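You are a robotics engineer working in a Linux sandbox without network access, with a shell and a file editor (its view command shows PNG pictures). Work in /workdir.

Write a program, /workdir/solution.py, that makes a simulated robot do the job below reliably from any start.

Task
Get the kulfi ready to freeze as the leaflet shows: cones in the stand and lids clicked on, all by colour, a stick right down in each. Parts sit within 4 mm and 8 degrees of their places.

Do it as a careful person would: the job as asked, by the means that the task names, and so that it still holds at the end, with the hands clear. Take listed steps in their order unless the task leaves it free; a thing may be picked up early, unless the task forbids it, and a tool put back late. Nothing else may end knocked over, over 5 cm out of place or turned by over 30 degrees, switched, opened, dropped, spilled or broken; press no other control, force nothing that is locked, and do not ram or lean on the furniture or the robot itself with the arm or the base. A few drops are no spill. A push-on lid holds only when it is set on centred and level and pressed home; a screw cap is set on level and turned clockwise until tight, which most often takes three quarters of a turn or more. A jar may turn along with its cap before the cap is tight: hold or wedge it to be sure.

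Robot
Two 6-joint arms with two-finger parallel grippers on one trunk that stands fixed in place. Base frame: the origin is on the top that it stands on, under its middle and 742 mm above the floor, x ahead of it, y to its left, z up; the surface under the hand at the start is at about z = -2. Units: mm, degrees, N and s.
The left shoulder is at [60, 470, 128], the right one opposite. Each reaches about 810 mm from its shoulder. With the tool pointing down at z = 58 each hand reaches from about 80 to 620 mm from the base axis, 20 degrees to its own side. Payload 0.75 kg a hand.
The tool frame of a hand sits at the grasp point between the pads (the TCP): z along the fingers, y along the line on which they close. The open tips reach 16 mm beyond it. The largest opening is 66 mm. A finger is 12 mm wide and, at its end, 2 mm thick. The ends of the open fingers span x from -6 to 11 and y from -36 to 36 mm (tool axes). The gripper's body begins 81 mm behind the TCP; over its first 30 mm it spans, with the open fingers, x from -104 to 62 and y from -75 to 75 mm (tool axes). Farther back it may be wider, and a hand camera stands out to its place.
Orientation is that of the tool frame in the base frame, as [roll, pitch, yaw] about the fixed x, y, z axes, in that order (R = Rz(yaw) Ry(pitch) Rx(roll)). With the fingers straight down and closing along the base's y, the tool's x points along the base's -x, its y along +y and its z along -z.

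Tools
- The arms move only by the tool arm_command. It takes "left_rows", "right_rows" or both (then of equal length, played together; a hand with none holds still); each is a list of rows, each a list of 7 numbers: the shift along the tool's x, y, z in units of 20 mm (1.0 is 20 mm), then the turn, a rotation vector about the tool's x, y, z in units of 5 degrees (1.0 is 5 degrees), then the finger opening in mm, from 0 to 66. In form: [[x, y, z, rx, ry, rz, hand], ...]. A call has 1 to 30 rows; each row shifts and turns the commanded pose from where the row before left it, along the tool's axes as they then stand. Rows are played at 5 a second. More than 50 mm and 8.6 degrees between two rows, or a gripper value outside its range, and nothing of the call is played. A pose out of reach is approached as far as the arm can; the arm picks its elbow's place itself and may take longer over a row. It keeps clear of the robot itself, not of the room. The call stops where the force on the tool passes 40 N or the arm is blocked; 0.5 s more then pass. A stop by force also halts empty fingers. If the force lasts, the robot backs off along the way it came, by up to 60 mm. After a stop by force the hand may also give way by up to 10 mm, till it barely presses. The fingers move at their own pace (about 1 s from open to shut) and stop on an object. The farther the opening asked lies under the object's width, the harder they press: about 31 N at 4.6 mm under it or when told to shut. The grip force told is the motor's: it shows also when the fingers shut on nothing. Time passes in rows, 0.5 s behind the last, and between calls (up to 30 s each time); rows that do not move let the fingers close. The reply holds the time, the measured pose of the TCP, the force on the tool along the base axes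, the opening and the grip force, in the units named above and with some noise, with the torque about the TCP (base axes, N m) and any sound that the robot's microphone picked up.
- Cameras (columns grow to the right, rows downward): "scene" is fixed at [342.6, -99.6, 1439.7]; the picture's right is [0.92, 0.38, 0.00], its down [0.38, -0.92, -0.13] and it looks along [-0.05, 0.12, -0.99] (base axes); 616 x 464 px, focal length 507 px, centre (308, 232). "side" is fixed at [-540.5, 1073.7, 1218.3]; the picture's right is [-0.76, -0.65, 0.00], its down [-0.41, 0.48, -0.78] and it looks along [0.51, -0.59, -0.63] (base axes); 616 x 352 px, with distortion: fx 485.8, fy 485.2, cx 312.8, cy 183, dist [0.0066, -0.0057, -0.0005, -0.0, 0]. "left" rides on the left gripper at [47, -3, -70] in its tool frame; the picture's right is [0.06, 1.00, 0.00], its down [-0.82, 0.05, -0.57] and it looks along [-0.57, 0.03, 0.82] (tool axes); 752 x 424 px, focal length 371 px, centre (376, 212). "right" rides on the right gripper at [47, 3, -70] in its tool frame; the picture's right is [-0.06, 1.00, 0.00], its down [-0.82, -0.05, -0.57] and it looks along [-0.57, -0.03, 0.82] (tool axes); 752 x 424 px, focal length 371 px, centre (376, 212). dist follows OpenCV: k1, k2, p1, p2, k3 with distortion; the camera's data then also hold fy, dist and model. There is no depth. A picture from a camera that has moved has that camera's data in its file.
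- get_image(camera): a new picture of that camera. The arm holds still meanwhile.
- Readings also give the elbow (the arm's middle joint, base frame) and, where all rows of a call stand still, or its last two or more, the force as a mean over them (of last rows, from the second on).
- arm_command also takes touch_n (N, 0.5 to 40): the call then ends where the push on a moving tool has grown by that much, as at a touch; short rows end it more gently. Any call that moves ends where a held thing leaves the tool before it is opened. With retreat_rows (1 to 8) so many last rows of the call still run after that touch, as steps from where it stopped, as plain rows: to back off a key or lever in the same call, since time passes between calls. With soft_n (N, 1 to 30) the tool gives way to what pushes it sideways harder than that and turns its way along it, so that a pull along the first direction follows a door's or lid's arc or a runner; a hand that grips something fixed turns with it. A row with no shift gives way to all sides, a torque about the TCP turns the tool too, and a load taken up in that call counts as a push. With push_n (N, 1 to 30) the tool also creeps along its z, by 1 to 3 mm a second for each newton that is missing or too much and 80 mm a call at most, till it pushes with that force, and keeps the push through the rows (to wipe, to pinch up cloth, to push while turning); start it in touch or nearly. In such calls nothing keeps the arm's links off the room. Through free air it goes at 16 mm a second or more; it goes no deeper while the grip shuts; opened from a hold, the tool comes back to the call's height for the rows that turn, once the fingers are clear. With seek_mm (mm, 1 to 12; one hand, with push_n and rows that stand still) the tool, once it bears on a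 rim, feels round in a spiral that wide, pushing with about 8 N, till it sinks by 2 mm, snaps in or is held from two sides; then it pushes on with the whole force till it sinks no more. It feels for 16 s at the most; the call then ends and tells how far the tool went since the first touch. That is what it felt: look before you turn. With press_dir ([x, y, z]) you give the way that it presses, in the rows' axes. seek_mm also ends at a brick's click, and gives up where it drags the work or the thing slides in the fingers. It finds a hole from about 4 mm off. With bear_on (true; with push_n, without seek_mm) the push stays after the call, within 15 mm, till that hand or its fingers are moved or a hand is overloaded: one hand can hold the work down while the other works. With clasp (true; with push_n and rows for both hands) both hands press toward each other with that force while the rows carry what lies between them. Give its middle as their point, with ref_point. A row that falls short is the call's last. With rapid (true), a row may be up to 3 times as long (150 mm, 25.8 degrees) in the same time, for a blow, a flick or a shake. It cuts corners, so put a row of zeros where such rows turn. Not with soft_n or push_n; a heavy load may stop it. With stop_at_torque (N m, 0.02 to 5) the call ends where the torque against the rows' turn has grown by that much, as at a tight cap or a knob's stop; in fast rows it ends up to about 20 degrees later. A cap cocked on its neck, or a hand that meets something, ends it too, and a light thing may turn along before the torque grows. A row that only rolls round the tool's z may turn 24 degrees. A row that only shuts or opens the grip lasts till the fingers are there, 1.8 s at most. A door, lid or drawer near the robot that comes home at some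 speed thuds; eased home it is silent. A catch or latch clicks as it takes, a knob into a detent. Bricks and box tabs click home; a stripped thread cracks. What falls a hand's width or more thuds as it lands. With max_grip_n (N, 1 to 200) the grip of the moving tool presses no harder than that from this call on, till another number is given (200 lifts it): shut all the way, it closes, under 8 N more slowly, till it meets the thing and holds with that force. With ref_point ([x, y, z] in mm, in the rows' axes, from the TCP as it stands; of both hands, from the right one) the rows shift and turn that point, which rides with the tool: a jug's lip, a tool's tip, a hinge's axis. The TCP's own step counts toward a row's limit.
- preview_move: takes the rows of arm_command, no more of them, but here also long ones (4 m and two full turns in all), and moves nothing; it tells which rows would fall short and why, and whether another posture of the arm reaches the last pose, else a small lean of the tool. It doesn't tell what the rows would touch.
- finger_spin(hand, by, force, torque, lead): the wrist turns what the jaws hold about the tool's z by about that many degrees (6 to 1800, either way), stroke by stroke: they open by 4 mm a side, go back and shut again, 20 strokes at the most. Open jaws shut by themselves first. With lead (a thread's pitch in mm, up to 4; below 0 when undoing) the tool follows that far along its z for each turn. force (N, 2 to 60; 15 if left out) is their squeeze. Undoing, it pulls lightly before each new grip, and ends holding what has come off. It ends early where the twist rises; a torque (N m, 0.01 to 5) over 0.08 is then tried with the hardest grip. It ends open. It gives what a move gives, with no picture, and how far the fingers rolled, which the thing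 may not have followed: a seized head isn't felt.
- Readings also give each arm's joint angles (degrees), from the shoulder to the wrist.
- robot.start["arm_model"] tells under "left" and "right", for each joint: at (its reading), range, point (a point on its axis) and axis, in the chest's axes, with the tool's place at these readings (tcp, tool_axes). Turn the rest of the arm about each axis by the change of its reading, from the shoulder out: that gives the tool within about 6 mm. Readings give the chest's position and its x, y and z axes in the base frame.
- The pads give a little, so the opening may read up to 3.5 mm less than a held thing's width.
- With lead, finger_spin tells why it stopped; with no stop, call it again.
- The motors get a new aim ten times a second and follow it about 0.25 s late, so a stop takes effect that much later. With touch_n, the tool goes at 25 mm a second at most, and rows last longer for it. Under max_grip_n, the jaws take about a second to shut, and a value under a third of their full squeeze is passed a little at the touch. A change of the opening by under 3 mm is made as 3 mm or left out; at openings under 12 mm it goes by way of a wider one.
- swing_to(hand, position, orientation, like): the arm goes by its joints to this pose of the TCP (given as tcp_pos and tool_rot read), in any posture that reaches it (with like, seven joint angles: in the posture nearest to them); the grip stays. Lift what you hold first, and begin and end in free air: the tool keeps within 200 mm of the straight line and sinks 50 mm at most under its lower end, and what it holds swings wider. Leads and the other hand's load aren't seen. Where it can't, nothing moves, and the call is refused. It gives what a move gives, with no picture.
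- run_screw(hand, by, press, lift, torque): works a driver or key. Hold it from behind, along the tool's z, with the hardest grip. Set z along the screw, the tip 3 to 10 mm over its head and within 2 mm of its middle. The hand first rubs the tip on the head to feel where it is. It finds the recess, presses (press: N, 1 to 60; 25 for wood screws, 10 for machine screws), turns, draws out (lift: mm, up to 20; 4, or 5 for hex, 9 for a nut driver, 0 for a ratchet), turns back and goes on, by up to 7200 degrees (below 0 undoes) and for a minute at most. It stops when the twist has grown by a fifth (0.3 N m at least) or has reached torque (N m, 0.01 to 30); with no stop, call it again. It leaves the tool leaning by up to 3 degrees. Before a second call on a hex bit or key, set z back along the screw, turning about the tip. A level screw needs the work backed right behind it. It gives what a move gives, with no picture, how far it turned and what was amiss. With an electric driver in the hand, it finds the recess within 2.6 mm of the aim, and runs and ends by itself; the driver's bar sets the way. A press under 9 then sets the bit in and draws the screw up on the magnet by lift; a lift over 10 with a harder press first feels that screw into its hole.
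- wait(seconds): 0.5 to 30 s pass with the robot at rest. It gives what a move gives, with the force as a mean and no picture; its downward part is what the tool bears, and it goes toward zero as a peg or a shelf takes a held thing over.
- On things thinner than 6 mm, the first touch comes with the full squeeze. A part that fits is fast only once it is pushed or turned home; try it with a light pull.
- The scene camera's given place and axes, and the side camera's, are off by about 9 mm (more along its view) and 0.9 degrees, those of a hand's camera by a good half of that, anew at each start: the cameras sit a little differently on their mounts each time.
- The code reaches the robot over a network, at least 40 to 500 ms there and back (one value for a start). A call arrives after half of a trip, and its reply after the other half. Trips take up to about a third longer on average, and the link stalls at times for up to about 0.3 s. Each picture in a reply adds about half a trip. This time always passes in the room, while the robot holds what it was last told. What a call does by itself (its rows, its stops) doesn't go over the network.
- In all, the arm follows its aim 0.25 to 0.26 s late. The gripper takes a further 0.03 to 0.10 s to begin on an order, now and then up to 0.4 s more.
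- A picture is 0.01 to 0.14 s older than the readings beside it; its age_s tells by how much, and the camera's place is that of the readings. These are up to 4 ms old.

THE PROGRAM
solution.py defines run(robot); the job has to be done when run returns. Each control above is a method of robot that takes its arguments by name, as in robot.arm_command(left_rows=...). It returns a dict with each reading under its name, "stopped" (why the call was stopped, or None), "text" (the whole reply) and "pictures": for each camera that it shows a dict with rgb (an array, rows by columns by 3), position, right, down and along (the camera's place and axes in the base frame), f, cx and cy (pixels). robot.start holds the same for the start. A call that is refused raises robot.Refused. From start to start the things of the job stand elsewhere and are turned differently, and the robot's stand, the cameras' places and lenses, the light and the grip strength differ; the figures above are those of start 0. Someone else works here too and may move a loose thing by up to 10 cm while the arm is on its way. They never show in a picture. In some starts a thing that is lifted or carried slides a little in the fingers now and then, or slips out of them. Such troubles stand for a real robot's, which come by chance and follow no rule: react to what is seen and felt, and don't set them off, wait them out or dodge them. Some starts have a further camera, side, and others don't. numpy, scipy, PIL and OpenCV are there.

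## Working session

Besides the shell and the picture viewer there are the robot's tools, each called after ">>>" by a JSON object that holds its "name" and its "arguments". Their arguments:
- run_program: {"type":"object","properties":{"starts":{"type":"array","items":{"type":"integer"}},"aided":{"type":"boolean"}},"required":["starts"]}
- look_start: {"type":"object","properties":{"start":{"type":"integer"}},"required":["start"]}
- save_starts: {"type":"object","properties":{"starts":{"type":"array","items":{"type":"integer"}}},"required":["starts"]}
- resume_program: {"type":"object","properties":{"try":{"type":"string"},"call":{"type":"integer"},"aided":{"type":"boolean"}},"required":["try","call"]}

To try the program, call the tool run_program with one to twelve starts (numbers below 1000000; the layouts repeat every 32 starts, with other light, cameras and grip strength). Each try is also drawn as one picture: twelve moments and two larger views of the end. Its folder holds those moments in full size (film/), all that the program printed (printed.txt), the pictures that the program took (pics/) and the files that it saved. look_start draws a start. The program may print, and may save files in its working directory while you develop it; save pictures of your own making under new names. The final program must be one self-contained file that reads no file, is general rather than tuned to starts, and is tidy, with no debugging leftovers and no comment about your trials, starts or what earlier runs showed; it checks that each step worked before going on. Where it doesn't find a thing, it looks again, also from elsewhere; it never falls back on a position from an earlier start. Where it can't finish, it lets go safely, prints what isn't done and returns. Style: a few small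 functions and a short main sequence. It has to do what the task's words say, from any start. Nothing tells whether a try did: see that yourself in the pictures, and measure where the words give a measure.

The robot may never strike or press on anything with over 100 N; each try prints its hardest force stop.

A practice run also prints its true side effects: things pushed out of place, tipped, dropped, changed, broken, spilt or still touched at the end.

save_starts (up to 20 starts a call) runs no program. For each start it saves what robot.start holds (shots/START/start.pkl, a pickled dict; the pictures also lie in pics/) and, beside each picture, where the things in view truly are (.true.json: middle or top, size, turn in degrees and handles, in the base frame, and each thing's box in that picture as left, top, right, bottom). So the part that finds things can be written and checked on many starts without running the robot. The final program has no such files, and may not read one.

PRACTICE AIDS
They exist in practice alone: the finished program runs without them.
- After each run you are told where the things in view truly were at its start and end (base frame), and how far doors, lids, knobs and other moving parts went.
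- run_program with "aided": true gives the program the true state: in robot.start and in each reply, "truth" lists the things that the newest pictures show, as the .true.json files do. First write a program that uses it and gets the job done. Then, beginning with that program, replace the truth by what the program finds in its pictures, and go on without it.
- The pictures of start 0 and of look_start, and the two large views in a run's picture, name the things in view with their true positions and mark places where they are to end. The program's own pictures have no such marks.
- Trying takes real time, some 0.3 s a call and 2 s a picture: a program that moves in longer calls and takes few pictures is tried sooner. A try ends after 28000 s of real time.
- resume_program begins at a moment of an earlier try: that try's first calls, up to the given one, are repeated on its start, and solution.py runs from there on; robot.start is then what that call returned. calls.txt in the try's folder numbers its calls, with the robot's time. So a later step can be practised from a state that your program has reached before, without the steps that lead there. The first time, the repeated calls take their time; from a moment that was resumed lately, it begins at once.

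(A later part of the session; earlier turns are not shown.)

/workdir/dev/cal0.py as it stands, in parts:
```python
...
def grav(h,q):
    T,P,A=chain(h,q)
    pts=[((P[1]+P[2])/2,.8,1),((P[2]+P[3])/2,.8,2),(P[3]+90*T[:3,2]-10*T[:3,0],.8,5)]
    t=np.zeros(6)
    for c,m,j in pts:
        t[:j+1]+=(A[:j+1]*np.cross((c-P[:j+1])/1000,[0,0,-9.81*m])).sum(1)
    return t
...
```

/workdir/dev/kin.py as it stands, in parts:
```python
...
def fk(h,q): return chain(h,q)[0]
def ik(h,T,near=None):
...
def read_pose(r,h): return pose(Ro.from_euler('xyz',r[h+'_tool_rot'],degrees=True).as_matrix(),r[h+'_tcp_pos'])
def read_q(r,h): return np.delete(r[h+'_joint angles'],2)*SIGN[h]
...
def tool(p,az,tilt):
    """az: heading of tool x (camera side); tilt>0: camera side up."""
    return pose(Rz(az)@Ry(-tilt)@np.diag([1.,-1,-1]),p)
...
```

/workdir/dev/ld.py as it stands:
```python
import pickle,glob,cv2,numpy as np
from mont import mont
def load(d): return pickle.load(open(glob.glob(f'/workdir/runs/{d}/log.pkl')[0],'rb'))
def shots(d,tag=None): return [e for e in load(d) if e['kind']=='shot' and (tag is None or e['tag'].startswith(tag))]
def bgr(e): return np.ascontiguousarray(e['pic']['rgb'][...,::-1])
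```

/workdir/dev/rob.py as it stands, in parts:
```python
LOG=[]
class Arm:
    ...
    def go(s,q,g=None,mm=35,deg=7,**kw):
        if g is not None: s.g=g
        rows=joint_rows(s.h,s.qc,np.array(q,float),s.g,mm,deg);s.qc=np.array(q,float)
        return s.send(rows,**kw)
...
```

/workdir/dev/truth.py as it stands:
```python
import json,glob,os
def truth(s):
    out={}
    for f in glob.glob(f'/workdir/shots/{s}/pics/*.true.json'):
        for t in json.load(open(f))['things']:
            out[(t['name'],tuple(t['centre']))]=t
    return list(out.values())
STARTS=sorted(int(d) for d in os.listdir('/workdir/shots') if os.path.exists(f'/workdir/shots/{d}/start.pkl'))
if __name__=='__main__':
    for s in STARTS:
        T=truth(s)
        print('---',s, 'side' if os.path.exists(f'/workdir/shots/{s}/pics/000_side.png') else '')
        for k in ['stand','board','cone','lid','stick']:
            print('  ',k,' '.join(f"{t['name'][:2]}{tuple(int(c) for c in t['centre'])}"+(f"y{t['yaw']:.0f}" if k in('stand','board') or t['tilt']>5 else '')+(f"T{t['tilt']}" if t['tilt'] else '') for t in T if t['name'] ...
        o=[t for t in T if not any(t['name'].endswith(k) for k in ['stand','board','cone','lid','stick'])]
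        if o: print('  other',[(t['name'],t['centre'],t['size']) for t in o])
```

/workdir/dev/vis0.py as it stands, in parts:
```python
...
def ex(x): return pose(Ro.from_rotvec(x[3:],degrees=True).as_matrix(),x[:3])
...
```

View /workdir/pics/m1.png

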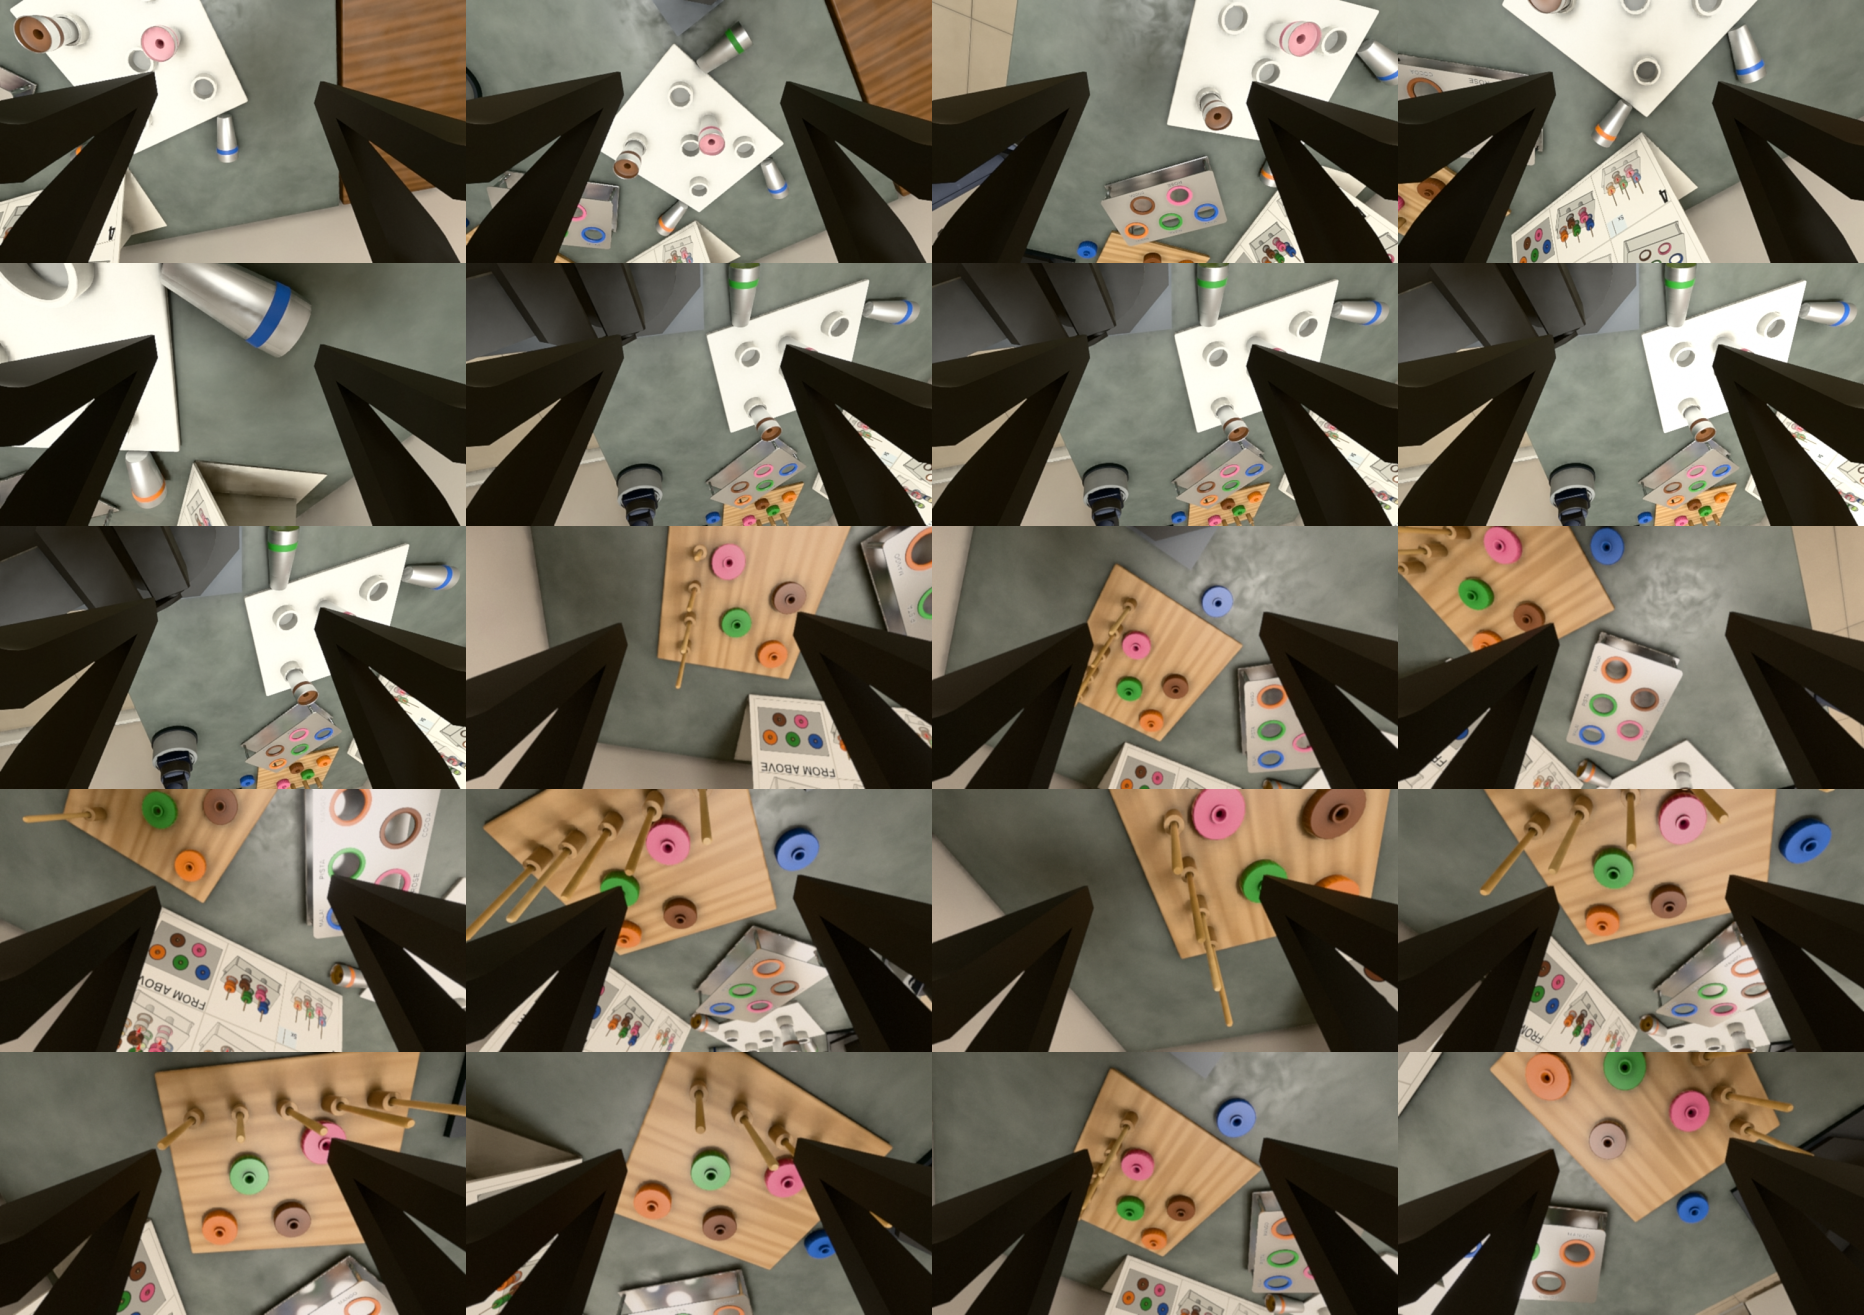

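View /workdir/pics/m2.png

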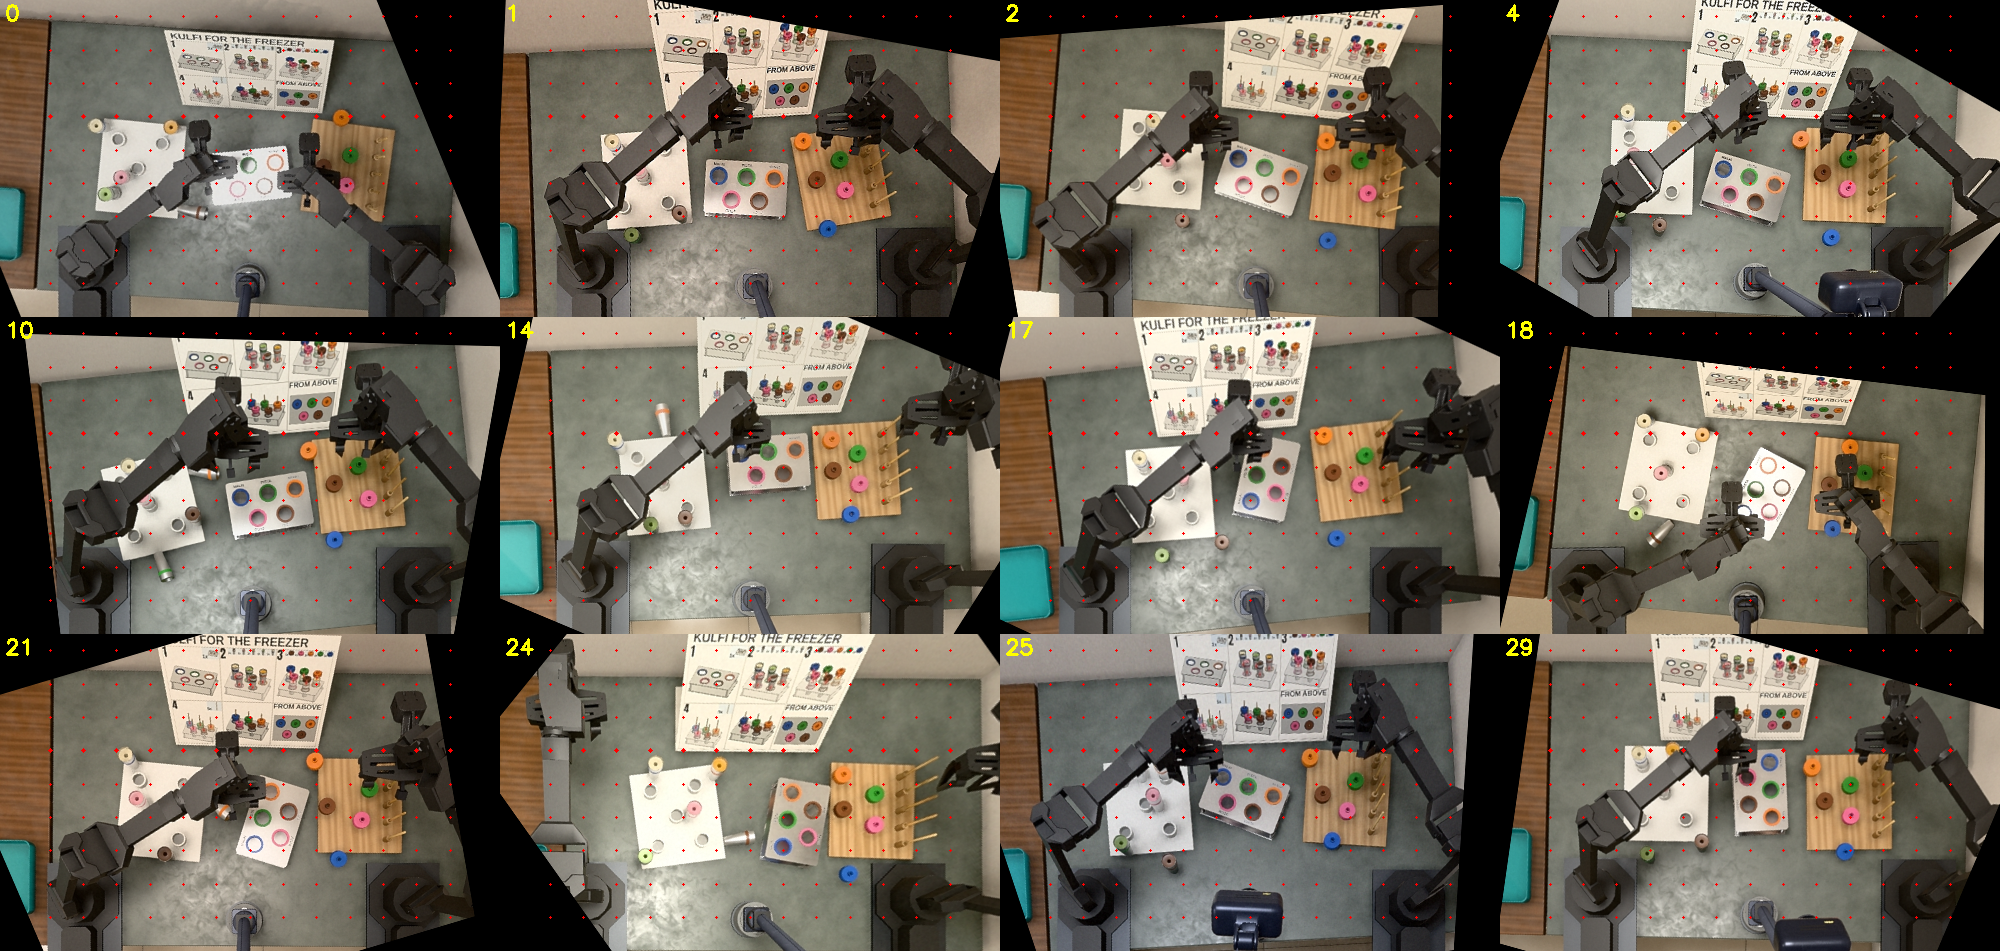

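```bash
cd /workdir/dev; python3 -c "
from vis0 import *
from truth import *
std=None
for s in (1,7,19,21,3,10):
    L=load(f'007_start{s}')
    for e in L:
        if e['kind']=='move':
            std=std or set(e['r'])
            ex_=[k for k in e['r'] if k not in std and 'allow' not in k]
            d=np.abs(read_q(e['r'],e['h'])-e['qc']).max()
            if (ex_ or d>4) and e['h']=='left': print(s,e['r']['clock'],e['qc'].round(),read_q(e['r'],e['h']).round(),e['r'][e['h']+'_tcp_pos'],[(k,e['r'][k]) for k in ex_])
for s in STARTS:
    d=pickle.load(open(f'../shots/{s}/start.pkl','rb'));print(s,np.round(d['left_tcp_pos']+d['left_tool_rot']).astype(int),np.round(d['right_tcp_pos']+d['right_tool_rot']).astype(int),read_q(d,'left')[3],read_q(d,'right')[3])
" | cut -c1-420
```

```text
1 10.2 [-15.  -9.  85.   0. 112.   0.] [-14. -10.  87.  -0. 111.   0.] [324.0, 401.2, 303.3] [('left_mean force', [-6.32, 1.76, -6.28]), ('right_mean force', [4.83, 1.84, 5.34])]
1 13.0 [-37. -34. 105.   0. 116.  -0.] [-37. -34. 106.  -0. 116.  -0.] [172.3, 383.7, 304.7] [('left_mean force', [4.7, -2.8, 4.45]), ('right_mean force', [4.59, 1.71, 5.54])]
1 15.9 [-68. -16.  92.  -0. 112.  -0.] [-68. -16.  93.  -0. 112.  -0.] [150.0, 252.4, 304.6] [('left_mean force', [-1.9, 5.8, -5.14]), ('right_mean force', [4.65, 2.17, 5.37])]
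1 19.1 [-39.  15.  55.   0. 118.   0.] [-39.  14.  57.  -0. 117.   0.] [358.2, 228.7, 306.4] [('left_mean force', [-8.32, 6.9, -7.73]), ('right_mean force', [4.57, 1.7, 5.33])]
1 27.7 [-86.   5. 101.  43.  58. 130.] [-86.   7. 101.  43.  58. 129.] [202.5, 34.8, 174.8] [('left_mean force', [0.49, -9.72, 0.3]), ('right_mean force', [4.55, 1.82, 5.15])]
1 32.0 [-41.  30.  59. -27.  91. 144.] [-41.  30.  60. -27.  91. 145.] [377.2, 74.4, 183.1] [('left_mean force', [-7.92, 7.01, -2.73]), ('right_mean force', [4.46, 1.86, 4.93])]
1 34.8 [-50.  10.  84. -12.  71. 112.] [-50.  12.  85. -12.  71. 112.] [323.3, 91.6, 185.4] [('left_mean force', [8.31, -8.5, 2.16]), ('right_mean force', [4.41, 2.06, 5.53])]
1 37.7 [-79.  10.  93.  31.  68.  59.] [-79.  12.  93.  31.  68.  59.] [235.9, 55.8, 161.5] [('left_mean force', [2.21, -10.68, 0.9]), ('right_mean force', [4.48, 2.16, 5.17])]
1 41.1 [-48.  -0.  88. -10.  81.  60.] [-49.   1.  88.  -9.  81.  60.] [296.6, 148.7, 234.8] [('left_mean force', [0.65, -1.73, -3.39]), ('right_mean force', [4.31, 1.46, 5.2])]
1 43.6 [-47.  -3. 102. -17.  66.  51.] [-47.  -2. 102. -17.  66.  52.] [285.7, 145.0, 186.3] [('left_mean force', [6.46, -7.65, 2.06]), ('right_mean force', [4.51, 1.42, 4.74])]
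1 47.2 [-78. -18. 115.  12.  58. -45.] [-78. -17. 116.  12.  58. -44.] [167.8, 141.0, 205.7] [('left_mean force', [1.98, -8.07, 2.81]), ('right_mean force', [4.72, 1.58, 4.93])]
1 51.1 [-40.  22.  60. -35. 106. -42.] [-40.  22.  61. -35. 106. -41.] [316.6, 107.1, 261.0] [('left_mean force', [-8.84, 7.7, -5.78]), ('right_mean force', [4.39, 1.7, 5.13])]
1 54.3 [-73.  18.  68.   4.  88. -86.] [-73.  20.  69.   4.  88. -86.] [208.2, 23.5, 199.0] [('left_mean force', [4.08, -12.75, 3.61]), ('right_mean force', [4.46, 1.45, 4.96])]
1 58.0 [-36.  10.  90. -46.  79. -79.] [-36.  11.  89. -46.  80. -78.] [318.1, 108.2, 213.2] [('left_mean force', [8.79, -6.35, 0.89]), ('right_mean force', [4.47, 1.66, 5.01])]
1 61.6 [ -79.   21.   59.   14.   88. -155.] [ -80.   20.   60.   14.   88. -155.] [197.6, -8.2, 251.1] [('left_mean force', [-2.01, 11.19, -5.86]), ('right_mean force', [4.09, 1.83, 4.91])]
1 64.4 [ -70.  -17.  110.    6.   46. -167.] [ -71.  -16.  110.    6.   46. -167.] [207.4, 95.2, 255.0] [('left_mean force', [1.73, -7.48, 3.02]), ('right_mean force', [4.08, 1.61, 4.91])]
1 89.1 [-37.  -5. 109.  10.  82.  53.] [-37.  -5. 110.  10.  82.  53.] [320.1, 316.5, 162.9] [('left_mean force', [0.18, -0.18, 3.29]), ('right_mean force', [4.24, -2.02, 5.25])]
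1 97.2 [  0. -50. 115.   0. 100.   0.] [  1. -50. 116.  -1. 100.   1.] [193.2, 470.4, 294.0] [('left_mean force', [1.6, -0.54, -4.54]), ('right_mean force', [4.01, -1.78, 5.09])]
7 9.7 [-15.  -9.  85.   0. 112.   0.] [-14.  -9.  85.  -0. 112.   1.] [328.4, 402.5, 305.8] [('left_mean force', [-5.78, 1.68, -6.83]), ('right_mean force', [4.23, 1.06, 4.39])]
7 12.3 [-37. -34. 105.   0. 116.  -0.] [-36. -34. 105.  -0. 116.   1.] [175.0, 387.8, 306.6] [('left_mean force', [4.17, -2.26, 3.81]), ('right_mean force', [4.34, 1.34, 4.65])]
7 14.8 [-68. -16.  92.  -0. 112.  -0.] [-68. -16.  92.  -0. 112.  -0.] [149.1, 252.7, 308.1] [('left_mean force', [-1.69, 4.92, -4.46]), ('right_mean force', [4.24, 1.28, 4.45])]
7 17.7 [-39.  15.  55.   0. 118.   0.] [-38.  14.  56.  -0. 118.   1.] [362.4, 228.9, 305.7] [('left_mean force', [-8.65, 6.76, -8.11]), ('right_mean force', [4.18, 1.32, 4.72])]
7 25.6 [-76.  32.  48.  19.  82. 160.] [-76.  32.  50.  19.  82. 160.] [255.6, -60.9, 218.1] [('left_mean force', [-1.75, 7.13, -0.76]), ('right_mean force', [4.13, 1.28, 4.18])]
7 28.1 [-70.  27.  65.  13.  68. 136.] [-70.  29.  64.  13.  69. 136.] [284.8, -41.7, 155.5] [('left_mean force', [4.51, -15.0, 2.28]), ('right_mean force', [4.29, 1.1, 4.61])]
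7 30.9 [-83.  22.  69.  35.  77.  83.] [-82.  23.  69.  35.  77.  83.] [237.0, -21.9, 205.9] [('left_mean force', [2.12, -12.48, 1.25]), ('right_mean force', [4.44, 0.86, 4.31])]
7 33.4 [-63.  20.  74.   2.  65.  91.] [-63.  22.  74.   2.  66.  91.] [305.5, 2.3, 163.0] [('left_mean force', [5.54, -12.07, 2.1]), ('right_mean force', [4.25, 1.26, 4.29])]
7 35.9 [-58.  10.  88.  -6.  59.  65.] [-58.  11.  88.  -6.  59.  66.] [301.3, 48.9, 174.7] [('left_mean force', [5.3, -9.61, 1.85]), ('right_mean force', [4.17, 1.02, 4.64])]
7 38.9 [-79.  10.  75.  18.  84.   0.] [-78.  11.  76.  18.  84.   0.] [207.8, 44.6, 239.6] [('left_mean force', [-0.57, 5.01, -5.04]), ('right_mean force', [4.42, 1.14, 4.51])]
7 41.8 [-48.  16.  79. -27.  77.  17.] [-48.  16.  80. -27.  77.  17.] [307.2, 64.7, 194.6] [('left_mean force', [0.97, -0.9, 3.78]), ('right_mean force', [4.43, 1.24, 4.81])]
7 45.1 [-47.  41.  31. -36. 109. -54.] [-47.  40.  32. -36. 109. -54.] [329.0, 21.9, 242.9] [('left_mean force', [-11.91, 11.94, -6.93]), ('right_mean force', [4.24, 1.12, 4.42])]
7 47.2 [-50.  34.  51. -33.  91. -65.] [-50.  36.  51. -33.  92. -65.] [319.0, -1.6, 183.4] [('left_mean force', [12.04, -13.55, 3.39]), ('right_mean force', [4.21, 1.27, 4.16])]
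7 49.3 [-43.  17.  75. -43.  79. -73.] [-43.  18.  75. -43.  79. -73.] [319.7, 46.3, 230.9] [('left_mean force', [8.88, -8.21, 2.7]), ('right_mean force', [4.19, 0.75, 4.39])]
7 52.4 [ -72.   18.   80.    8.   54. -149.] [ -72.   18.   80.    8.   55. -149.] [248.6, -34.6, 179.8] [('left_mean force', [0.12, -0.6, 3.68]), ('right_mean force', [4.01, 1.15, 4.32])]
7 55.3 [ -45.   33.   47.  -35.   87. -146.] [ -45.   33.   48.  -35.   86. -145.] [365.9, 1.8, 240.0] [('left_mean force', [-6.21, 6.13, -2.67]), ('right_mean force', [4.0, 1.39, 4.15])]
7 69.0 [-23. -31. 141.   2.  70.  80.] [ 11. -66. 124.  -8. 111. 102.] [105.1, 452.2, 268.8] [('left_mean force', [2.67, 0.07, 4.42]), ('right_mean force', [4.17, 1.13, 4.34])]
7 71.5 [-38.  31.  70.  -9.  69.  40.] [ 15. -66. 124.  -9. 112. 104.] [104.0, 451.5, 266.3] [('left hand out of reach, approached as far as the arm can', "row 1 (row 1: the arm can't take that pose from this posture; short by 25.0 mm and 0.0 degrees)")]
7 72.5 [-22. -13. 121. -14.  68.  75.] [ 16. -66. 124.  -9. 112. 106.] [103.3, 451.6, 266.2] [('left hand out of reach, approached as far as the arm can', "row 1 (row 1: the arm can't take that pose from this posture; short by 24.0 mm and 0.0 degrees)")]
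7 73.5 [-48.   3. 103. -10.  77. -71.] [ 17. -66. 124.  -9. 112. 106.] [102.7, 451.6, 266.7] [('left hand out of reach, approached as far as the arm can', "row 1 (row 1: the arm can't take that pose from this posture; short by 29.0 mm and 1.0 degrees)")]
7 76.0 [  0. -50. 115.   0. 100.   0.] [ -3. -26.  75. -18. 125.  95.] [221.2, 410.4, 428.3] [('left hand out of reach, approached as far as the arm can', 'row 8 (row 8: joint 5 at its end (1 is at the shoulder); short by 9.0 mm and 1.0 degrees)')]
19 11.2 [-15.  -9.  85.   0. 112.   0.] [-14.  -9.  86.  -0. 112.   1.] [325.8, 402.6, 306.6] [('left_mean force', [-6.23, 1.97, -6.29]), ('right_mean force', [4.36, 1.64, 6.34])]
19 14.5 [-37. -34. 105.   0. 116.  -0.] [-36. -33. 105.  -0. 116.   1.] [174.8, 385.9, 306.4] [('left_mean force', [4.52, -2.56, 4.89]), ('right_mean force', [4.34, 1.43, 5.91])]
19 17.9 [-68. -16.  92.  -0. 112.  -0.] [-67. -17.  93.  -0. 112.   0.] [149.7, 254.6, 306.4] [('left_mean force', [-2.26, 5.78, -5.47]), ('right_mean force', [4.28, 1.24, 5.88])]
19 21.6 [-39.  15.  55.   0. 118.   0.] [-38.  14.  56.  -0. 118.   1.] [363.3, 229.5, 307.3] [('left_mean force', [-8.96, 7.13, -8.9]), ('right_mean force', [4.53, 1.16, 5.97])]
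19 30.7 [-78.  37.  31.  19.  90. 163.] [-78.  36.  32.  19.  90. 162.] [243.0, -77.2, 270.2] [('left_mean force', [-0.47, 2.94, 0.31]), ('right_mean force', [4.31, 1.43, 5.9])]
19 33.6 [-80.  29.  57.  28.  74. 131.] [-80.  31.  58.  28.  74. 132.] [246.9, -70.0, 193.6] [('left_mean force', [3.29, -16.64, 3.65]), ('right_mean force', [4.46, 1.35, 5.48])]
19 37.4 [-74.  42.  34.  19.  93.  92.] [-74.  41.  35.  20.  93.  92.] [278.4, -58.1, 200.5] [('left_mean force', [-5.12, 18.18, -6.71]), ('right_mean force', [4.16, 1.15, 5.56])]
19 41.3 [-48.  13.  84. -23.  63.  84.] [-48.  15.  84. -22.  64.  84.] [338.2, 56.2, 178.8] [('left_mean force', [7.96, -9.25, 2.04]), ('right_mean force', [4.47, 1.4, 5.74])]
19 44.3 [-46.  17.  79. -26.  71.  69.] [-46.  16.  80. -26.  71.  69.] [340.0, 65.0, 191.9] [('left_mean force', [-8.07, 8.01, -3.42]), ('right_mean force', [4.22, 1.59, 5.92])]
19 47.6 [-70.   8.  95.  11.  51.  13.] [-70.   9.  95.  10.  51.  14.] [251.1, 25.2, 163.3] [('left_mean force', [4.34, -10.58, 1.41]), ('right_mean force', [4.11, 1.57, 5.61])]
19 51.5 [-77.   1.  93.  10.  63. -34.] [-77.   2.  94.  10.  63. -34.] [190.9, 46.2, 210.3] [('left_mean force', [0.37, -0.19, -5.54]), ('right_mean force', [4.38, 0.94, 6.02])]
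19 54.4 [-72.  25.  63.   3.  77. -45.] [-72.  24.  65.   3.  77. -45.] [234.3, -27.6, 188.3] [('left_mean force', [-3.79, 12.01, -4.59]), ('right_mean force', [4.0, 1.01, 5.78])]
19 57.8 [-85.  31.  55.  21.  82. -94.] [-85.  30.  57.  21.  82. -94.] [179.2, -62.6, 190.1] [('left_mean force', [-1.19, 14.92, -5.03]), ('right_mean force', [4.24, 1.06, 5.38])]
19 61.9 [-50.  35.  53. -38.  82. -93.] [-50.  35.  54. -37.  82. -93.] [322.3, -27.5, 188.8] [('left_mean force', [-8.97, 10.94, -3.31]), ('right_mean force', [3.92, 1.09, 5.69])]
19 65.0 [ -53.   36.   33.  -28.   93. -131.] [ -52.   36.   33.  -29.   93. -130.] [326.5, -28.9, 275.3] [('left_mean force', [-11.15, 14.05, -8.44]), ('right_mean force', [4.13, 1.47, 5.64])]
19 67.9 [ -57.   18.   75.  -24.   59. -137.] [ -56.   19.   75.  -25.   59. -136.] [300.3, -22.4, 206.6] [('left_mean force', [7.92, -10.85, 2.48]), ('right_mean force', [4.08, 1.21, 5.69])]
19 100.6 [  0. -50. 115.   0. 100.   0.] [  2. -50. 115.  -1. 100.   2.] [194.3, 470.8, 300.4] [('left_mean force', [3.72, -0.96, 4.41]), ('right_mean force', [3.96, 1.25, 5.29])]
21 9.4 [-15.  -9.  85.   0. 112.   0.] [-14.  -9.  86.  -0. 111.   1.] [327.1, 401.8, 305.6] [('left_mean force', [-6.84, 1.85, -7.26]), ('right_mean force', [3.33, 1.5, 5.75])]
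21 11.9 [-37. -34. 105.   0. 116.  -0.] [-37. -33. 105.  -0. 116.   1.] [174.1, 384.2, 306.5] [('left_mean force', [5.01, -3.43, 5.27]), ('right_mean force', [3.59, 1.05, 5.63])]
21 14.4 [-68. -16.  92.  -0. 112.  -0.] [-67. -16.  92.  -0. 112.   0.] [150.6, 252.7, 306.9] [('left_mean force', [-2.45, 6.47, -6.1]), ('right_mean force', [3.74, 1.32, 5.59])]
21 17.3 [-39.  15.  55.   0. 118.   0.] [-39.  14.  56.  -0. 118.   0.] [361.6, 226.4, 306.3] [('left_mean force', [-9.88, 7.85, -9.4]), ('right_mean force', [3.59, 1.33, 5.86])]
21 24.7 [-70.  21.  68.   7.  64. 153.] [-70.  21.  68.   7.  64. 153.] [272.6, -42.8, 220.4] [('left_mean force', [0.93, -2.1, 4.98]), ('right_mean force', [3.55, 1.27, 5.61])]
21 26.8 [-75.  11.  96.  27.  36. 124.] [-75.  13.  96.  27.  37. 124.] [252.0, -23.7, 158.3] [('left_mean force', [3.07, -11.62, 0.38]), ('right_mean force', [3.63, 1.25, 5.93])]
21 29.7 [-67.  29.  45.   8.  89. 105.] [-67.  28.  46.   8.  88. 106.] [294.9, -19.2, 260.1] [('left_mean force', [-6.56, 14.83, -8.0]), ('right_mean force', [4.02, 1.15, 5.58])]
21 32.8 [-41.  34.  50. -29.  93.  88.] [-41.  34.  50. -29.  92.  88.] [389.4, 49.9, 199.3] [('left_mean force', [1.1, -1.84, 3.22]), ('right_mean force', [3.57, 1.55, 5.75])]
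21 35.2 [-67.  16.  77.   6.  66.  55.] [-67.  18.  77.   6.  67.  56.] [274.9, 7.3, 178.8] [('left_mean force', [5.63, -12.91, 2.71]), ('right_mean force', [4.06, 1.22, 5.21])]
21 38.3 [-45.  19.  71. -27.  85.  41.] [-45.  19.  71. -27.  85.  41.] [328.2, 71.7, 214.5] [('left_mean force', [-7.81, 7.71, -4.28]), ('right_mean force', [3.59, 1.25, 5.47])]
21 41.2 [-80.  28.  57.  15.  89. -29.] [-80.  28.  57.  15.  89. -29.] [199.8, -24.8, 202.1] [('left_mean force', [-2.57, 15.14, -6.2]), ('right_mean force', [4.11, 1.23, 5.46])]
21 43.3 [-75.   8.  90.   7.  60. -39.] [-75.   9.  90.   7.  60. -39.] [201.0, 17.0, 181.1] [('left_mean force', [2.5, -11.38, 2.24]), ('right_mean force', [3.42, 1.33, 5.22])]
21 46.8 [-61.  26.  49. -19.  90. -84.] [-62.  26.  49. -19.  90. -84.] [252.6, -17.9, 267.5] [('left_mean force', [-7.2, 12.42, -7.4]), ('right_mean force', [3.93, 1.33, 5.21])]
21 48.4 [-59.  18.  62. -23.  81. -88.] [-59.  20.  62. -23.  81. -88.] [259.0, -6.8, 255.7] [('left_mean force', [8.15, -13.84, 5.94]), ('right_mean force', [3.65, 0.96, 5.45])]
21 50.9 [ -72.   40.   36.    2.   89. -126.] [ -72.   40.   36.    2.   90. -126.] [239.9, -80.8, 197.3] [('left_mean force', [-5.69, 19.19, -7.89]), ('right_mean force', [3.54, 1.34, 5.47])]
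21 53.8 [ -69.   10.   98.    1.   30. -164.] [ -70.   11.   98.    1.   30. -164.] [246.6, -25.0, 157.1] [('left_mean force', [3.69, -11.28, -0.04]), ('right_mean force', [3.65, 1.37, 5.76])]
21 85.0 [  0. -50. 115.   0. 100.   0.] [  2. -50. 116.  -1. 100.   1.] [191.6, 469.5, 294.6] [('left_mean force', [2.19, -0.74, -5.5]), ('right_mean force', [3.39, 0.91, 5.41])]
3 10.0 [-15.  -9.  85.   0. 112.   0.] [-14.  -8.  85.  -0. 112.   1.] [327.5, 400.1, 306.2] [('left_mean force', [-6.75, 1.83, -7.83]), ('right_mean force', [4.23, 1.24, 4.93])]
3 12.8 [-37. -34. 105.   0. 116.  -0.] [-37. -33. 105.  -0. 116.   1.] [174.5, 384.0, 308.0] [('left_mean force', [4.46, -2.52, 4.72]), ('right_mean force', [4.54, 1.46, 5.27])]
3 15.5 [-68. -16.  92.  -0. 112.  -0.] [-67. -16.  92.  -0. 112.   0.] [150.7, 251.2, 307.2] [('left_mean force', [-2.88, 6.0, -6.55]), ('right_mean force', [4.43, 1.43, 4.69])]
3 18.7 [-39.  15.  55.   0. 118.   0.] [-39.  15.  55.  -0. 118.   0.] [361.6, 226.8, 306.6] [('left_mean force', [-9.85, 7.75, -9.5]), ('right_mean force', [4.36, 1.69, 4.83])]
3 25.4 [-69.  18.  65.  18.  74. 141.] [-69.  18.  64.  18.  74. 141.] [306.4, 2.5, 263.1] [('left_mean force', [0.84, -1.89, 4.87]), ('right_mean force', [4.44, 1.43, 5.28])]
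3 28.0 [-54.  10.  80.  -3.  60. 139.] [-54.  12.  80.  -3.  60. 139.] [354.5, 49.6, 220.8] [('left_mean force', [7.22, -10.58, 4.26]), ('right_mean force', [4.34, 1.28, 4.75])]
3 30.4 [-64.  19.  61.  14.  80. 108.] [-63.  19.  61.  14.  81. 108.] [332.1, 30.9, 255.2] [('left_mean force', [-5.78, 12.27, -6.74]), ('right_mean force', [4.4, 1.74, 5.03])]
3 33.5 [-34.  16.  82. -30.  70. 112.] [-34.  18.  81. -29.  71. 112.] [409.3, 120.5, 179.2] [('left_mean force', [10.95, -7.63, 2.08]), ('right_mean force', [4.38, 1.33, 4.76])]
3 36.3 [-39.  23.  70. -24.  80.  76.] [-39.  23.  70. -24.  81.  76.] [392.7, 97.6, 180.8] [('left_mean force', [-10.21, 8.56, -4.68]), ('right_mean force', [4.2, 1.62, 4.77])]
3 40.1 [-74.  37.  32.  21. 114.   7.] [-74.  37.  32.  21. 114.   8.] [259.0, 13.4, 249.9] [('left_mean force', [-5.23, 18.56, -9.22]), ('right_mean force', [4.3, 1.64, 4.88])]
3 43.7 [-44.  29.  47. -25. 105. -20.] [-44.  31.  46. -25. 106. -20.] [352.6, 74.8, 241.0] [('left_mean force', [14.13, -13.35, 7.07]), ('right_mean force', [3.96, 1.53, 4.67])]
3 46.0 [-53.  35.  51. -16.  92. -33.] [-52.  35.  50. -16.  92. -33.] [337.1, 17.6, 175.0] [('left_mean force', [2.48, -3.18, 4.74]), ('right_mean force', [4.53, 2.0, 4.51])]
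3 48.8 [-42.  44.  31. -36. 107. -62.] [-42.  44.  31. -36. 108. -62.] [374.0, 37.1, 212.3] [('left_mean force', [-15.25, 13.92, -7.44]), ('right_mean force', [4.13, 1.32, 4.43])]
3 51.8 [ -60.   23.   62.   -8.   79. -100.] [-60.  25.  61.  -8.  80. -99.] [300.1, -1.2, 207.0] [('left_mean force', [8.33, -14.11, 5.03]), ('right_mean force', [4.21, 1.61, 4.78])]
3 55.0 [ -57.    9.   74.  -10.   67. -141.] [ -57.   11.   73.  -10.   68. -141.] [306.9, 24.9, 267.6] [('left_mean force', [6.23, -10.35, 4.69]), ('right_mean force', [4.12, 1.4, 4.76])]
3 57.5 [ -49.   15.   78.  -21.   60. -154.] [ -50.   16.   78.  -21.   61. -153.] [353.0, 29.6, 217.7] [('left_mean force', [1.56, -1.86, 4.68]), ('right_mean force', [4.23, 1.52, 5.0])]
3 85.3 [  0. -50. 115.   0. 100.   0.] [  2. -49. 114.  -1. 100.   2.] [194.1, 472.2, 301.7] [('left_mean force', [3.81, -1.03, 5.91]), ('right_mean force', [3.9, 1.52, 4.55])]
10 10.4 [-15.  -9.  85.   0. 112.   0.] [-14.  -9.  86.  -0. 111.   1.] [328.0, 402.5, 304.7] [('left_mean force', [-6.02, 1.69, -6.18]), ('right_mean force', [4.79, 1.46, 4.59])]
10 13.3 [-37. -34. 105.   0. 116.  -0.] [-36. -33. 105.  -0. 116.   1.] [174.6, 385.1, 305.8] [('left_mean force', [4.97, -2.5, 3.78]), ('right_mean force', [4.56, 1.53, 4.33])]
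10 16.2 [-68. -16.  92.  -0. 112.  -0.] [-67. -17.  93.  -0. 112.   0.] [150.5, 255.4, 305.8] [('left_mean force', [-1.86, 5.77, -4.94]), ('right_mean force', [4.59, 1.53, 4.14])]
10 19.5 [-39.  15.  55.   0. 118.   0.] [-38.  14.  57.  -0. 117.   1.] [362.3, 229.9, 305.2] [('left_mean force', [-8.78, 6.92, -8.16]), ('right_mean force', [4.31, 1.52, 4.16])]
10 27.9 [-80.  19.  71.  25.  68. 150.] [-80.  18.  72.  26.  68. 150.] [225.3, -32.9, 223.2] [('left_mean force', [0.19, -1.15, 3.87]), ('right_mean force', [4.63, 1.4, 4.46])]
10 31.2 [-61.  13.  88.  -8.  50. 146.] [-61.  15.  88.  -8.  51. 147.] [294.8, 7.9, 162.6] [('left_mean force', [5.39, -10.3, 1.29]), ('right_mean force', [4.55, 1.5, 4.44])]
10 34.2 [-68.  12.  79.  11.  67.  95.] [-68.  13.  80.  11.  67.  95.] [280.8, 25.6, 207.8] [('left_mean force', [1.27, -2.23, -3.87]), ('right_mean force', [4.66, 1.44, 4.52])]
10 36.3 [-71.  23.  65.  15.  79.  83.] [-71.  22.  66.  15.  79.  83.] [273.1, -0.0, 205.3] [('left_mean force', [-3.4, 10.93, -4.33]), ('right_mean force', [4.81, 0.97, 4.43])]
10 40.0 [-59.  18.  72.  -7.  78.  44.] [-59.  20.  73.  -7.  78.  44.] [292.3, 39.6, 178.5] [('left_mean force', [6.96, -12.01, 2.66]), ('right_mean force', [4.58, 1.33, 4.04])]
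10 42.7 [-72.  24.  60.   9.  91.   7.] [-72.  23.  61.  10.  91.   7.] [240.5, 14.9, 212.4] [('left_mean force', [-3.57, 11.88, -5.08]), ('right_mean force', [4.72, 1.51, 4.37])]
10 45.5 [-60.  14.  78. -12.  77.  -8.] [-60.  15.  78. -12.  77.  -8.] [259.4, 43.0, 189.9] [('left_mean force', [6.22, -10.83, 2.85]), ('right_mean force', [4.42, 1.46, 4.24])]
10 48.4 [-84.   9.  81.  16.  77. -56.] [-84.  10.  82.  15.  76. -56.] [161.8, 27.0, 210.3] [('left_mean force', [1.8, -11.44, 2.41]), ('right_mean force', [4.45, 1.07, 3.85])]
10 52.3 [-56.  35.  37. -25. 102. -83.] [-56.  34.  39. -25. 102. -82.] [283.9, -2.9, 251.4] [('left_mean force', [-9.35, 13.22, -7.81]), ('right_mean force', [4.7, 1.44, 4.38])]
10 54.8 [-62.  23.  60. -16.  82. -99.] [-62.  25.  61. -16.  82. -98.] [261.2, -13.9, 213.3] [('left_mean force', [8.15, -13.43, 4.44]), ('right_mean force', [4.31, 1.38, 4.47])]
10 57.6 [ -79.   30.   48.   13.   86. -147.] [ -79.   30.   48.   13.   86. -147.] [206.7, -58.6, 234.2] [('left_mean force', [-2.13, 12.82, -5.39]), ('right_mean force', [4.26, 1.56, 3.99])]
10 60.1 [ -67.   21.   69.   -3.   67. -153.] [ -67.   23.   70.   -3.   67. -153.] [261.2, -30.7, 182.1] [('left_mean force', [5.45, -13.24, 2.92]), ('right_mean force', [4.63, 1.28, 4.17])]
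10 73.1 [-79. -29. 145.   4.  54. -19.] [-71. -87. 138.   6. 117.  -3.] [69.5, 496.6, 195.4] [('left hand out of reach, approached as far as the arm can', "row 15 (row 15: the arm would meet the robot's body; short by 25.0 mm and 4.0 degrees)")]
10 76.4 [-43.  38.  58.  -3. 103. -10.] [-83. -86. 141.   8. 112. -16.] [84.2, 479.4, 185.3] [('left hand out of reach, approached as far as the arm can', "row 3 (row 3: the arm would meet the robot's body; short by 29.0 mm and 0.0 degrees)")]
10 78.1 [-26. -11. 120. -15.  73.  98.] [-74. -88. 131.   7. 126.  -5.] [64.3, 526.9, 224.1] [('left hand out of reach, approached as far as the arm can', 'row 3 (row 3: joint 5 at its end (1 is at the shoulder); short by 27.0 mm and 0.0 degrees)')]
10 79.8 [-57.   3. 102.  -5.  78. 118.] [-52. -83. 123.   1. 126.  16.] [32.1, 509.9, 259.8] [('left hand out of reach, approached as far as the arm can', 'row 2 (row 2: joint 5 at its end (1 is at the shoulder); short by 11.0 mm and 0.0 degrees)')]
10 81.0 [  0. -50. 115.   0. 100.   0.] [-50. -82. 122.   1. 126.  17.] [31.0, 507.3, 263.6] [('left hand out of reach, approached as far as the arm can', 'row 1 (row 1: joint 5 at its end (1 is at the shoulder); short by 25.0 mm and 0.0 degrees)')]
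0 [346  79 224 179   0 180] [ 313 -166  226 -180    0 -180] -0.0 0.1
1 [339 104 221 179   0 180] [ 308 -175  255 -180    0  180] -0.0 0.0
2 [ 333  119  219  180    0 -180] [ 346 -235  221 -180    0 -180] -0.0 0.0
3 [344  84 215 179  -1 180] [ 378 -274  218 -180   -1 -180] -0.1 0.0
4 [ 335  114  223  179    0 -180] [ 318 -157  224 -180    0 -180] 0.1 -0.1
5 [289  28 269 179   0 180] [ 286 -210  308 -180    0  180] -0.0 0.0
7 [290  19 216 179   0 180] [ 355 -310  241 -180    0 -180] -0.0 -0.1
8 [ 353   34  217  179    0 -180] [ 309 -174  262 -180    0  180] -0.0 -0.1
9 [329 133 224 179   0 180] [ 314 -164  224 -179    0  180] -0.0 0.0
10 [287  41 270 179   0 180] [ 345 -236  219 -180    0 -180] -0.1 0.0
11 [348  68 218 179   0 180] [ 331 -257  220 -180    0  180] -0.0 0.0
12 [342  95 244 179  -1 180] [ 307 -177  264 -180    0 -180] -0.0 0.0
13 [ 289   25  221  179    0 -180] [ 433 -351  223 -180    0 -180] -0.0 -0.1
14 [346  74 216 179   0 180] [ 367 -323  285 -180   -1 -180] -0.0 0.0
15 [351  48 217 179   0 180] [ 390 -326  265 -180    0 -180] -0.0 -0.1
16 [280  75 276 179   0 180] [ 291 -201  298 -180    0  180] -0.0 0.1
17 [348  67 224 179   0 180] [ 308 -284  327 -180    0  180] -0.0 -0.1
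18 [ 289   24  218  179    0 -180] [ 338 -247  220 -180   -1 -180] -0.0 0.0
19 [290   2 221 179   0 180] [ 372 -308  272 -180    0 -180] -0.0 0.0
20 [ 397  470  295  180   -1 -180] [ 291 -380  300 -180    0 -180] 0.1 0.0
21 [289  22 217 179   0 180] [ 306 -286  347 -180    0 -180] -0.0 0.1
23 [396 470 242 180  -1 180] [ 347 -306  247 -180    0  180] 0.1 -0.1
24 [ 396  470  282  180   -1 -180] [ 291 -351  286 -180    0  180] 0.1 0.0
25 [328 135 220 179   0 180] [ 379 -250  240 -180    0  180] -0.0 -0.1
26 [286  51 268 179   0 180] [ 288 -207  303 -179    0  180] -0.0 -0.1
27 [ 395  471  244 -180   -1 -180] [ 291 -364  248 -180    0 -180] -0.0 -0.1
28 [346  71 219 179   0 180] [ 396 -471  215 -180   -1 -180] -0.1 0.0
29 [ 335  116  218  179    0 -180] [ 337 -247  269 -180   -1 -180] -0.0 0.1
30 [ 290    0  217  179    0 -180] [ 293 -300  329 -180    0 -180] -0.0 -0.1
31 [ 287   44  261  179    0 -180] [ 310 -281  257 -180    0 -180] -0.0 -0.1
38 [352  43 220 179   0 180] [ 293 -298  331 -180   -1 -180] -0.0 0.1
```

```bash
cd /workdir/dev; cat > a2.py <<'E'
from vis0 import *
from cal0 import grav
for s in (3,21,19,1):
    L=load(f'007_start{s}')
    for h in ('left','right'):
        D=[]
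        for e in L:
            if e['kind']!='move' or e['h']!=h: continue
            if e['r']['stopped']: break
            T=fk(h,e['qc']);qs=[e['qc']]
            for r in e['rows'][::-1]:
                T=T@np.linalg.inv(ex(np.r_[np.array(r[:3])*20,np.array(r[3:6])*5]));qs.append(ik(h,T))
            qs=np.array(qs[::-1]);st=np.zeros(6);d=np.array([.3,1.2,.6,.25,.45,.4])*1.3
            for dq in np.diff(qs,axis=0): st=np.clip(st+dq/d,-1,1)
            q=ik(h,read_pose(e['r'],h));D.append((st,e['qc']-q,grav(h,q)))
        if len(D)<15: continue
        S,E,G=np.array(D).transpose(1,0,2);o=''
        for j in range(6):
            m=np.abs(S[:,j])>.95;A=np.c_[S[:,j],np.ones(len(S))]
            if j==1: A=np.c_[A,S[:,j]*np.abs(G[:,j]),G[:,j]]
            if j in(2,3,4): A=np.c_[A,G[:,j]]
            c=np.linalg.lstsq(A[m],E[m,j],rcond=None)[0];o+=f' {c}±{np.std(A[m]@c-E[m,j]):.2f}'
        print(s,h[0],o)
print(G.min(0),G.max(0))
E
python3 a2.py
```

```text
3 l  [-0.07 -0.28]±0.57 [ 0.71  0.08  0.04 -0.16]±0.19 [ 0.43  0.75 -0.19]±0.24 [ 0.03  0.15 -0.61]±0.21 [ 0.17 -0.33 -0.25]±0.19 [ 0.08 -0.37]±0.51
3 r  [0.05 0.1 ]±0.37 [ 0.33  0.08  0.13 -0.16]±0.15 [ 0.42 -1.72  0.26]±0.31 [ 0.01  0.04 -0.47]±0.31 [ 0.31  0.46 -0.16]±0.21 [0.09 0.11]±0.48
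21 l  [ 0.   -0.24]±0.46 [ 0.76  0.34  0.04 -0.16]±0.20 [ 0.34  0.35 -0.17]±0.30 [0.15 0.07 0.27]±0.35 [ 0.17  0.02 -0.93]±0.22 [-0.11 -0.36]±0.35
21 r  [-0.06  0.09]±0.46 [ 0.23  0.04  0.17 -0.15]±0.23 [ 0.41 -2.07  0.27]±0.31 [ 0.13 -0.03  0.4 ]±0.24 [ 0.26  0.68 -0.6 ]±0.23 [0.33 0.14]±0.64
19 l  [-0.14 -0.45]±0.79 [ 0.74  0.19  0.04 -0.1 ]±0.20 [ 0.45  3.55 -1.14]±0.32 [0.28 0.02 0.17]±0.20 [ 0.19 -0.04  0.2 ]±0.27 [-0.25 -0.73]±0.64
19 r  [ 0.06 -0.06]±0.29 [ 0.38 -0.05  0.15 -0.14]±0.19 [ 0.62 -3.57  0.76]±0.30 [0.16 0.32 0.96]±0.25 [ 0.25  0.61 -0.6 ]±0.19 [0.12 0.01]±0.45
1 l  [-0.04 -0.13]±0.39 [ 0.67  0.31  0.05 -0.16]±0.28 [ 0.39 -0.7   0.03]±0.38 [ 0.04 -0.   -0.16]±0.28 [ 0.21  0.2  -0.21]±0.25 [ 0.02 -0.28]±0.43
[ 0.   -0.24  3.26 -0.36 -0.15 -0.03] [0.   7.41 3.91 0.44 0.39 0.03]
```

```bash
cd /workdir; cat > dev/e4.py <<'E'
def run(robot):
  try:
    rng=np.random.default_rng(1)
    for h,P,az,t in (('left',[330,110,200],150,-10),('right',[330,-300,230],150,0)):
        a=Arm(robot,h);a.qc=ik(h,tool(a.T[:3,3]+[0,0,6],180,0));q0=ik(h,tool(P,az,t));a.go(q0)
        amp=np.array([.8,2,1.2,.8,1,1])
        a.go(q0-amp*2);a.go(q0-amp*1.5);a.go(q0-amp)
        for s in list(np.linspace(-1,1,6))+list(np.linspace(1,-1,13))+list(np.linspace(-1,1,13))+[-1,1,-1,1,0,-1,0,1]:
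            a.go(q0+amp*s)
            print(h,round(s,2),a.q-q0,a.qc-a.q)
  finally:
    pickle.dump(LOG,open('log.pkl','wb'))
E
cat dev/kin.py dev/rob.py dev/e4.py > solution.py
```

```text
(no output)
```

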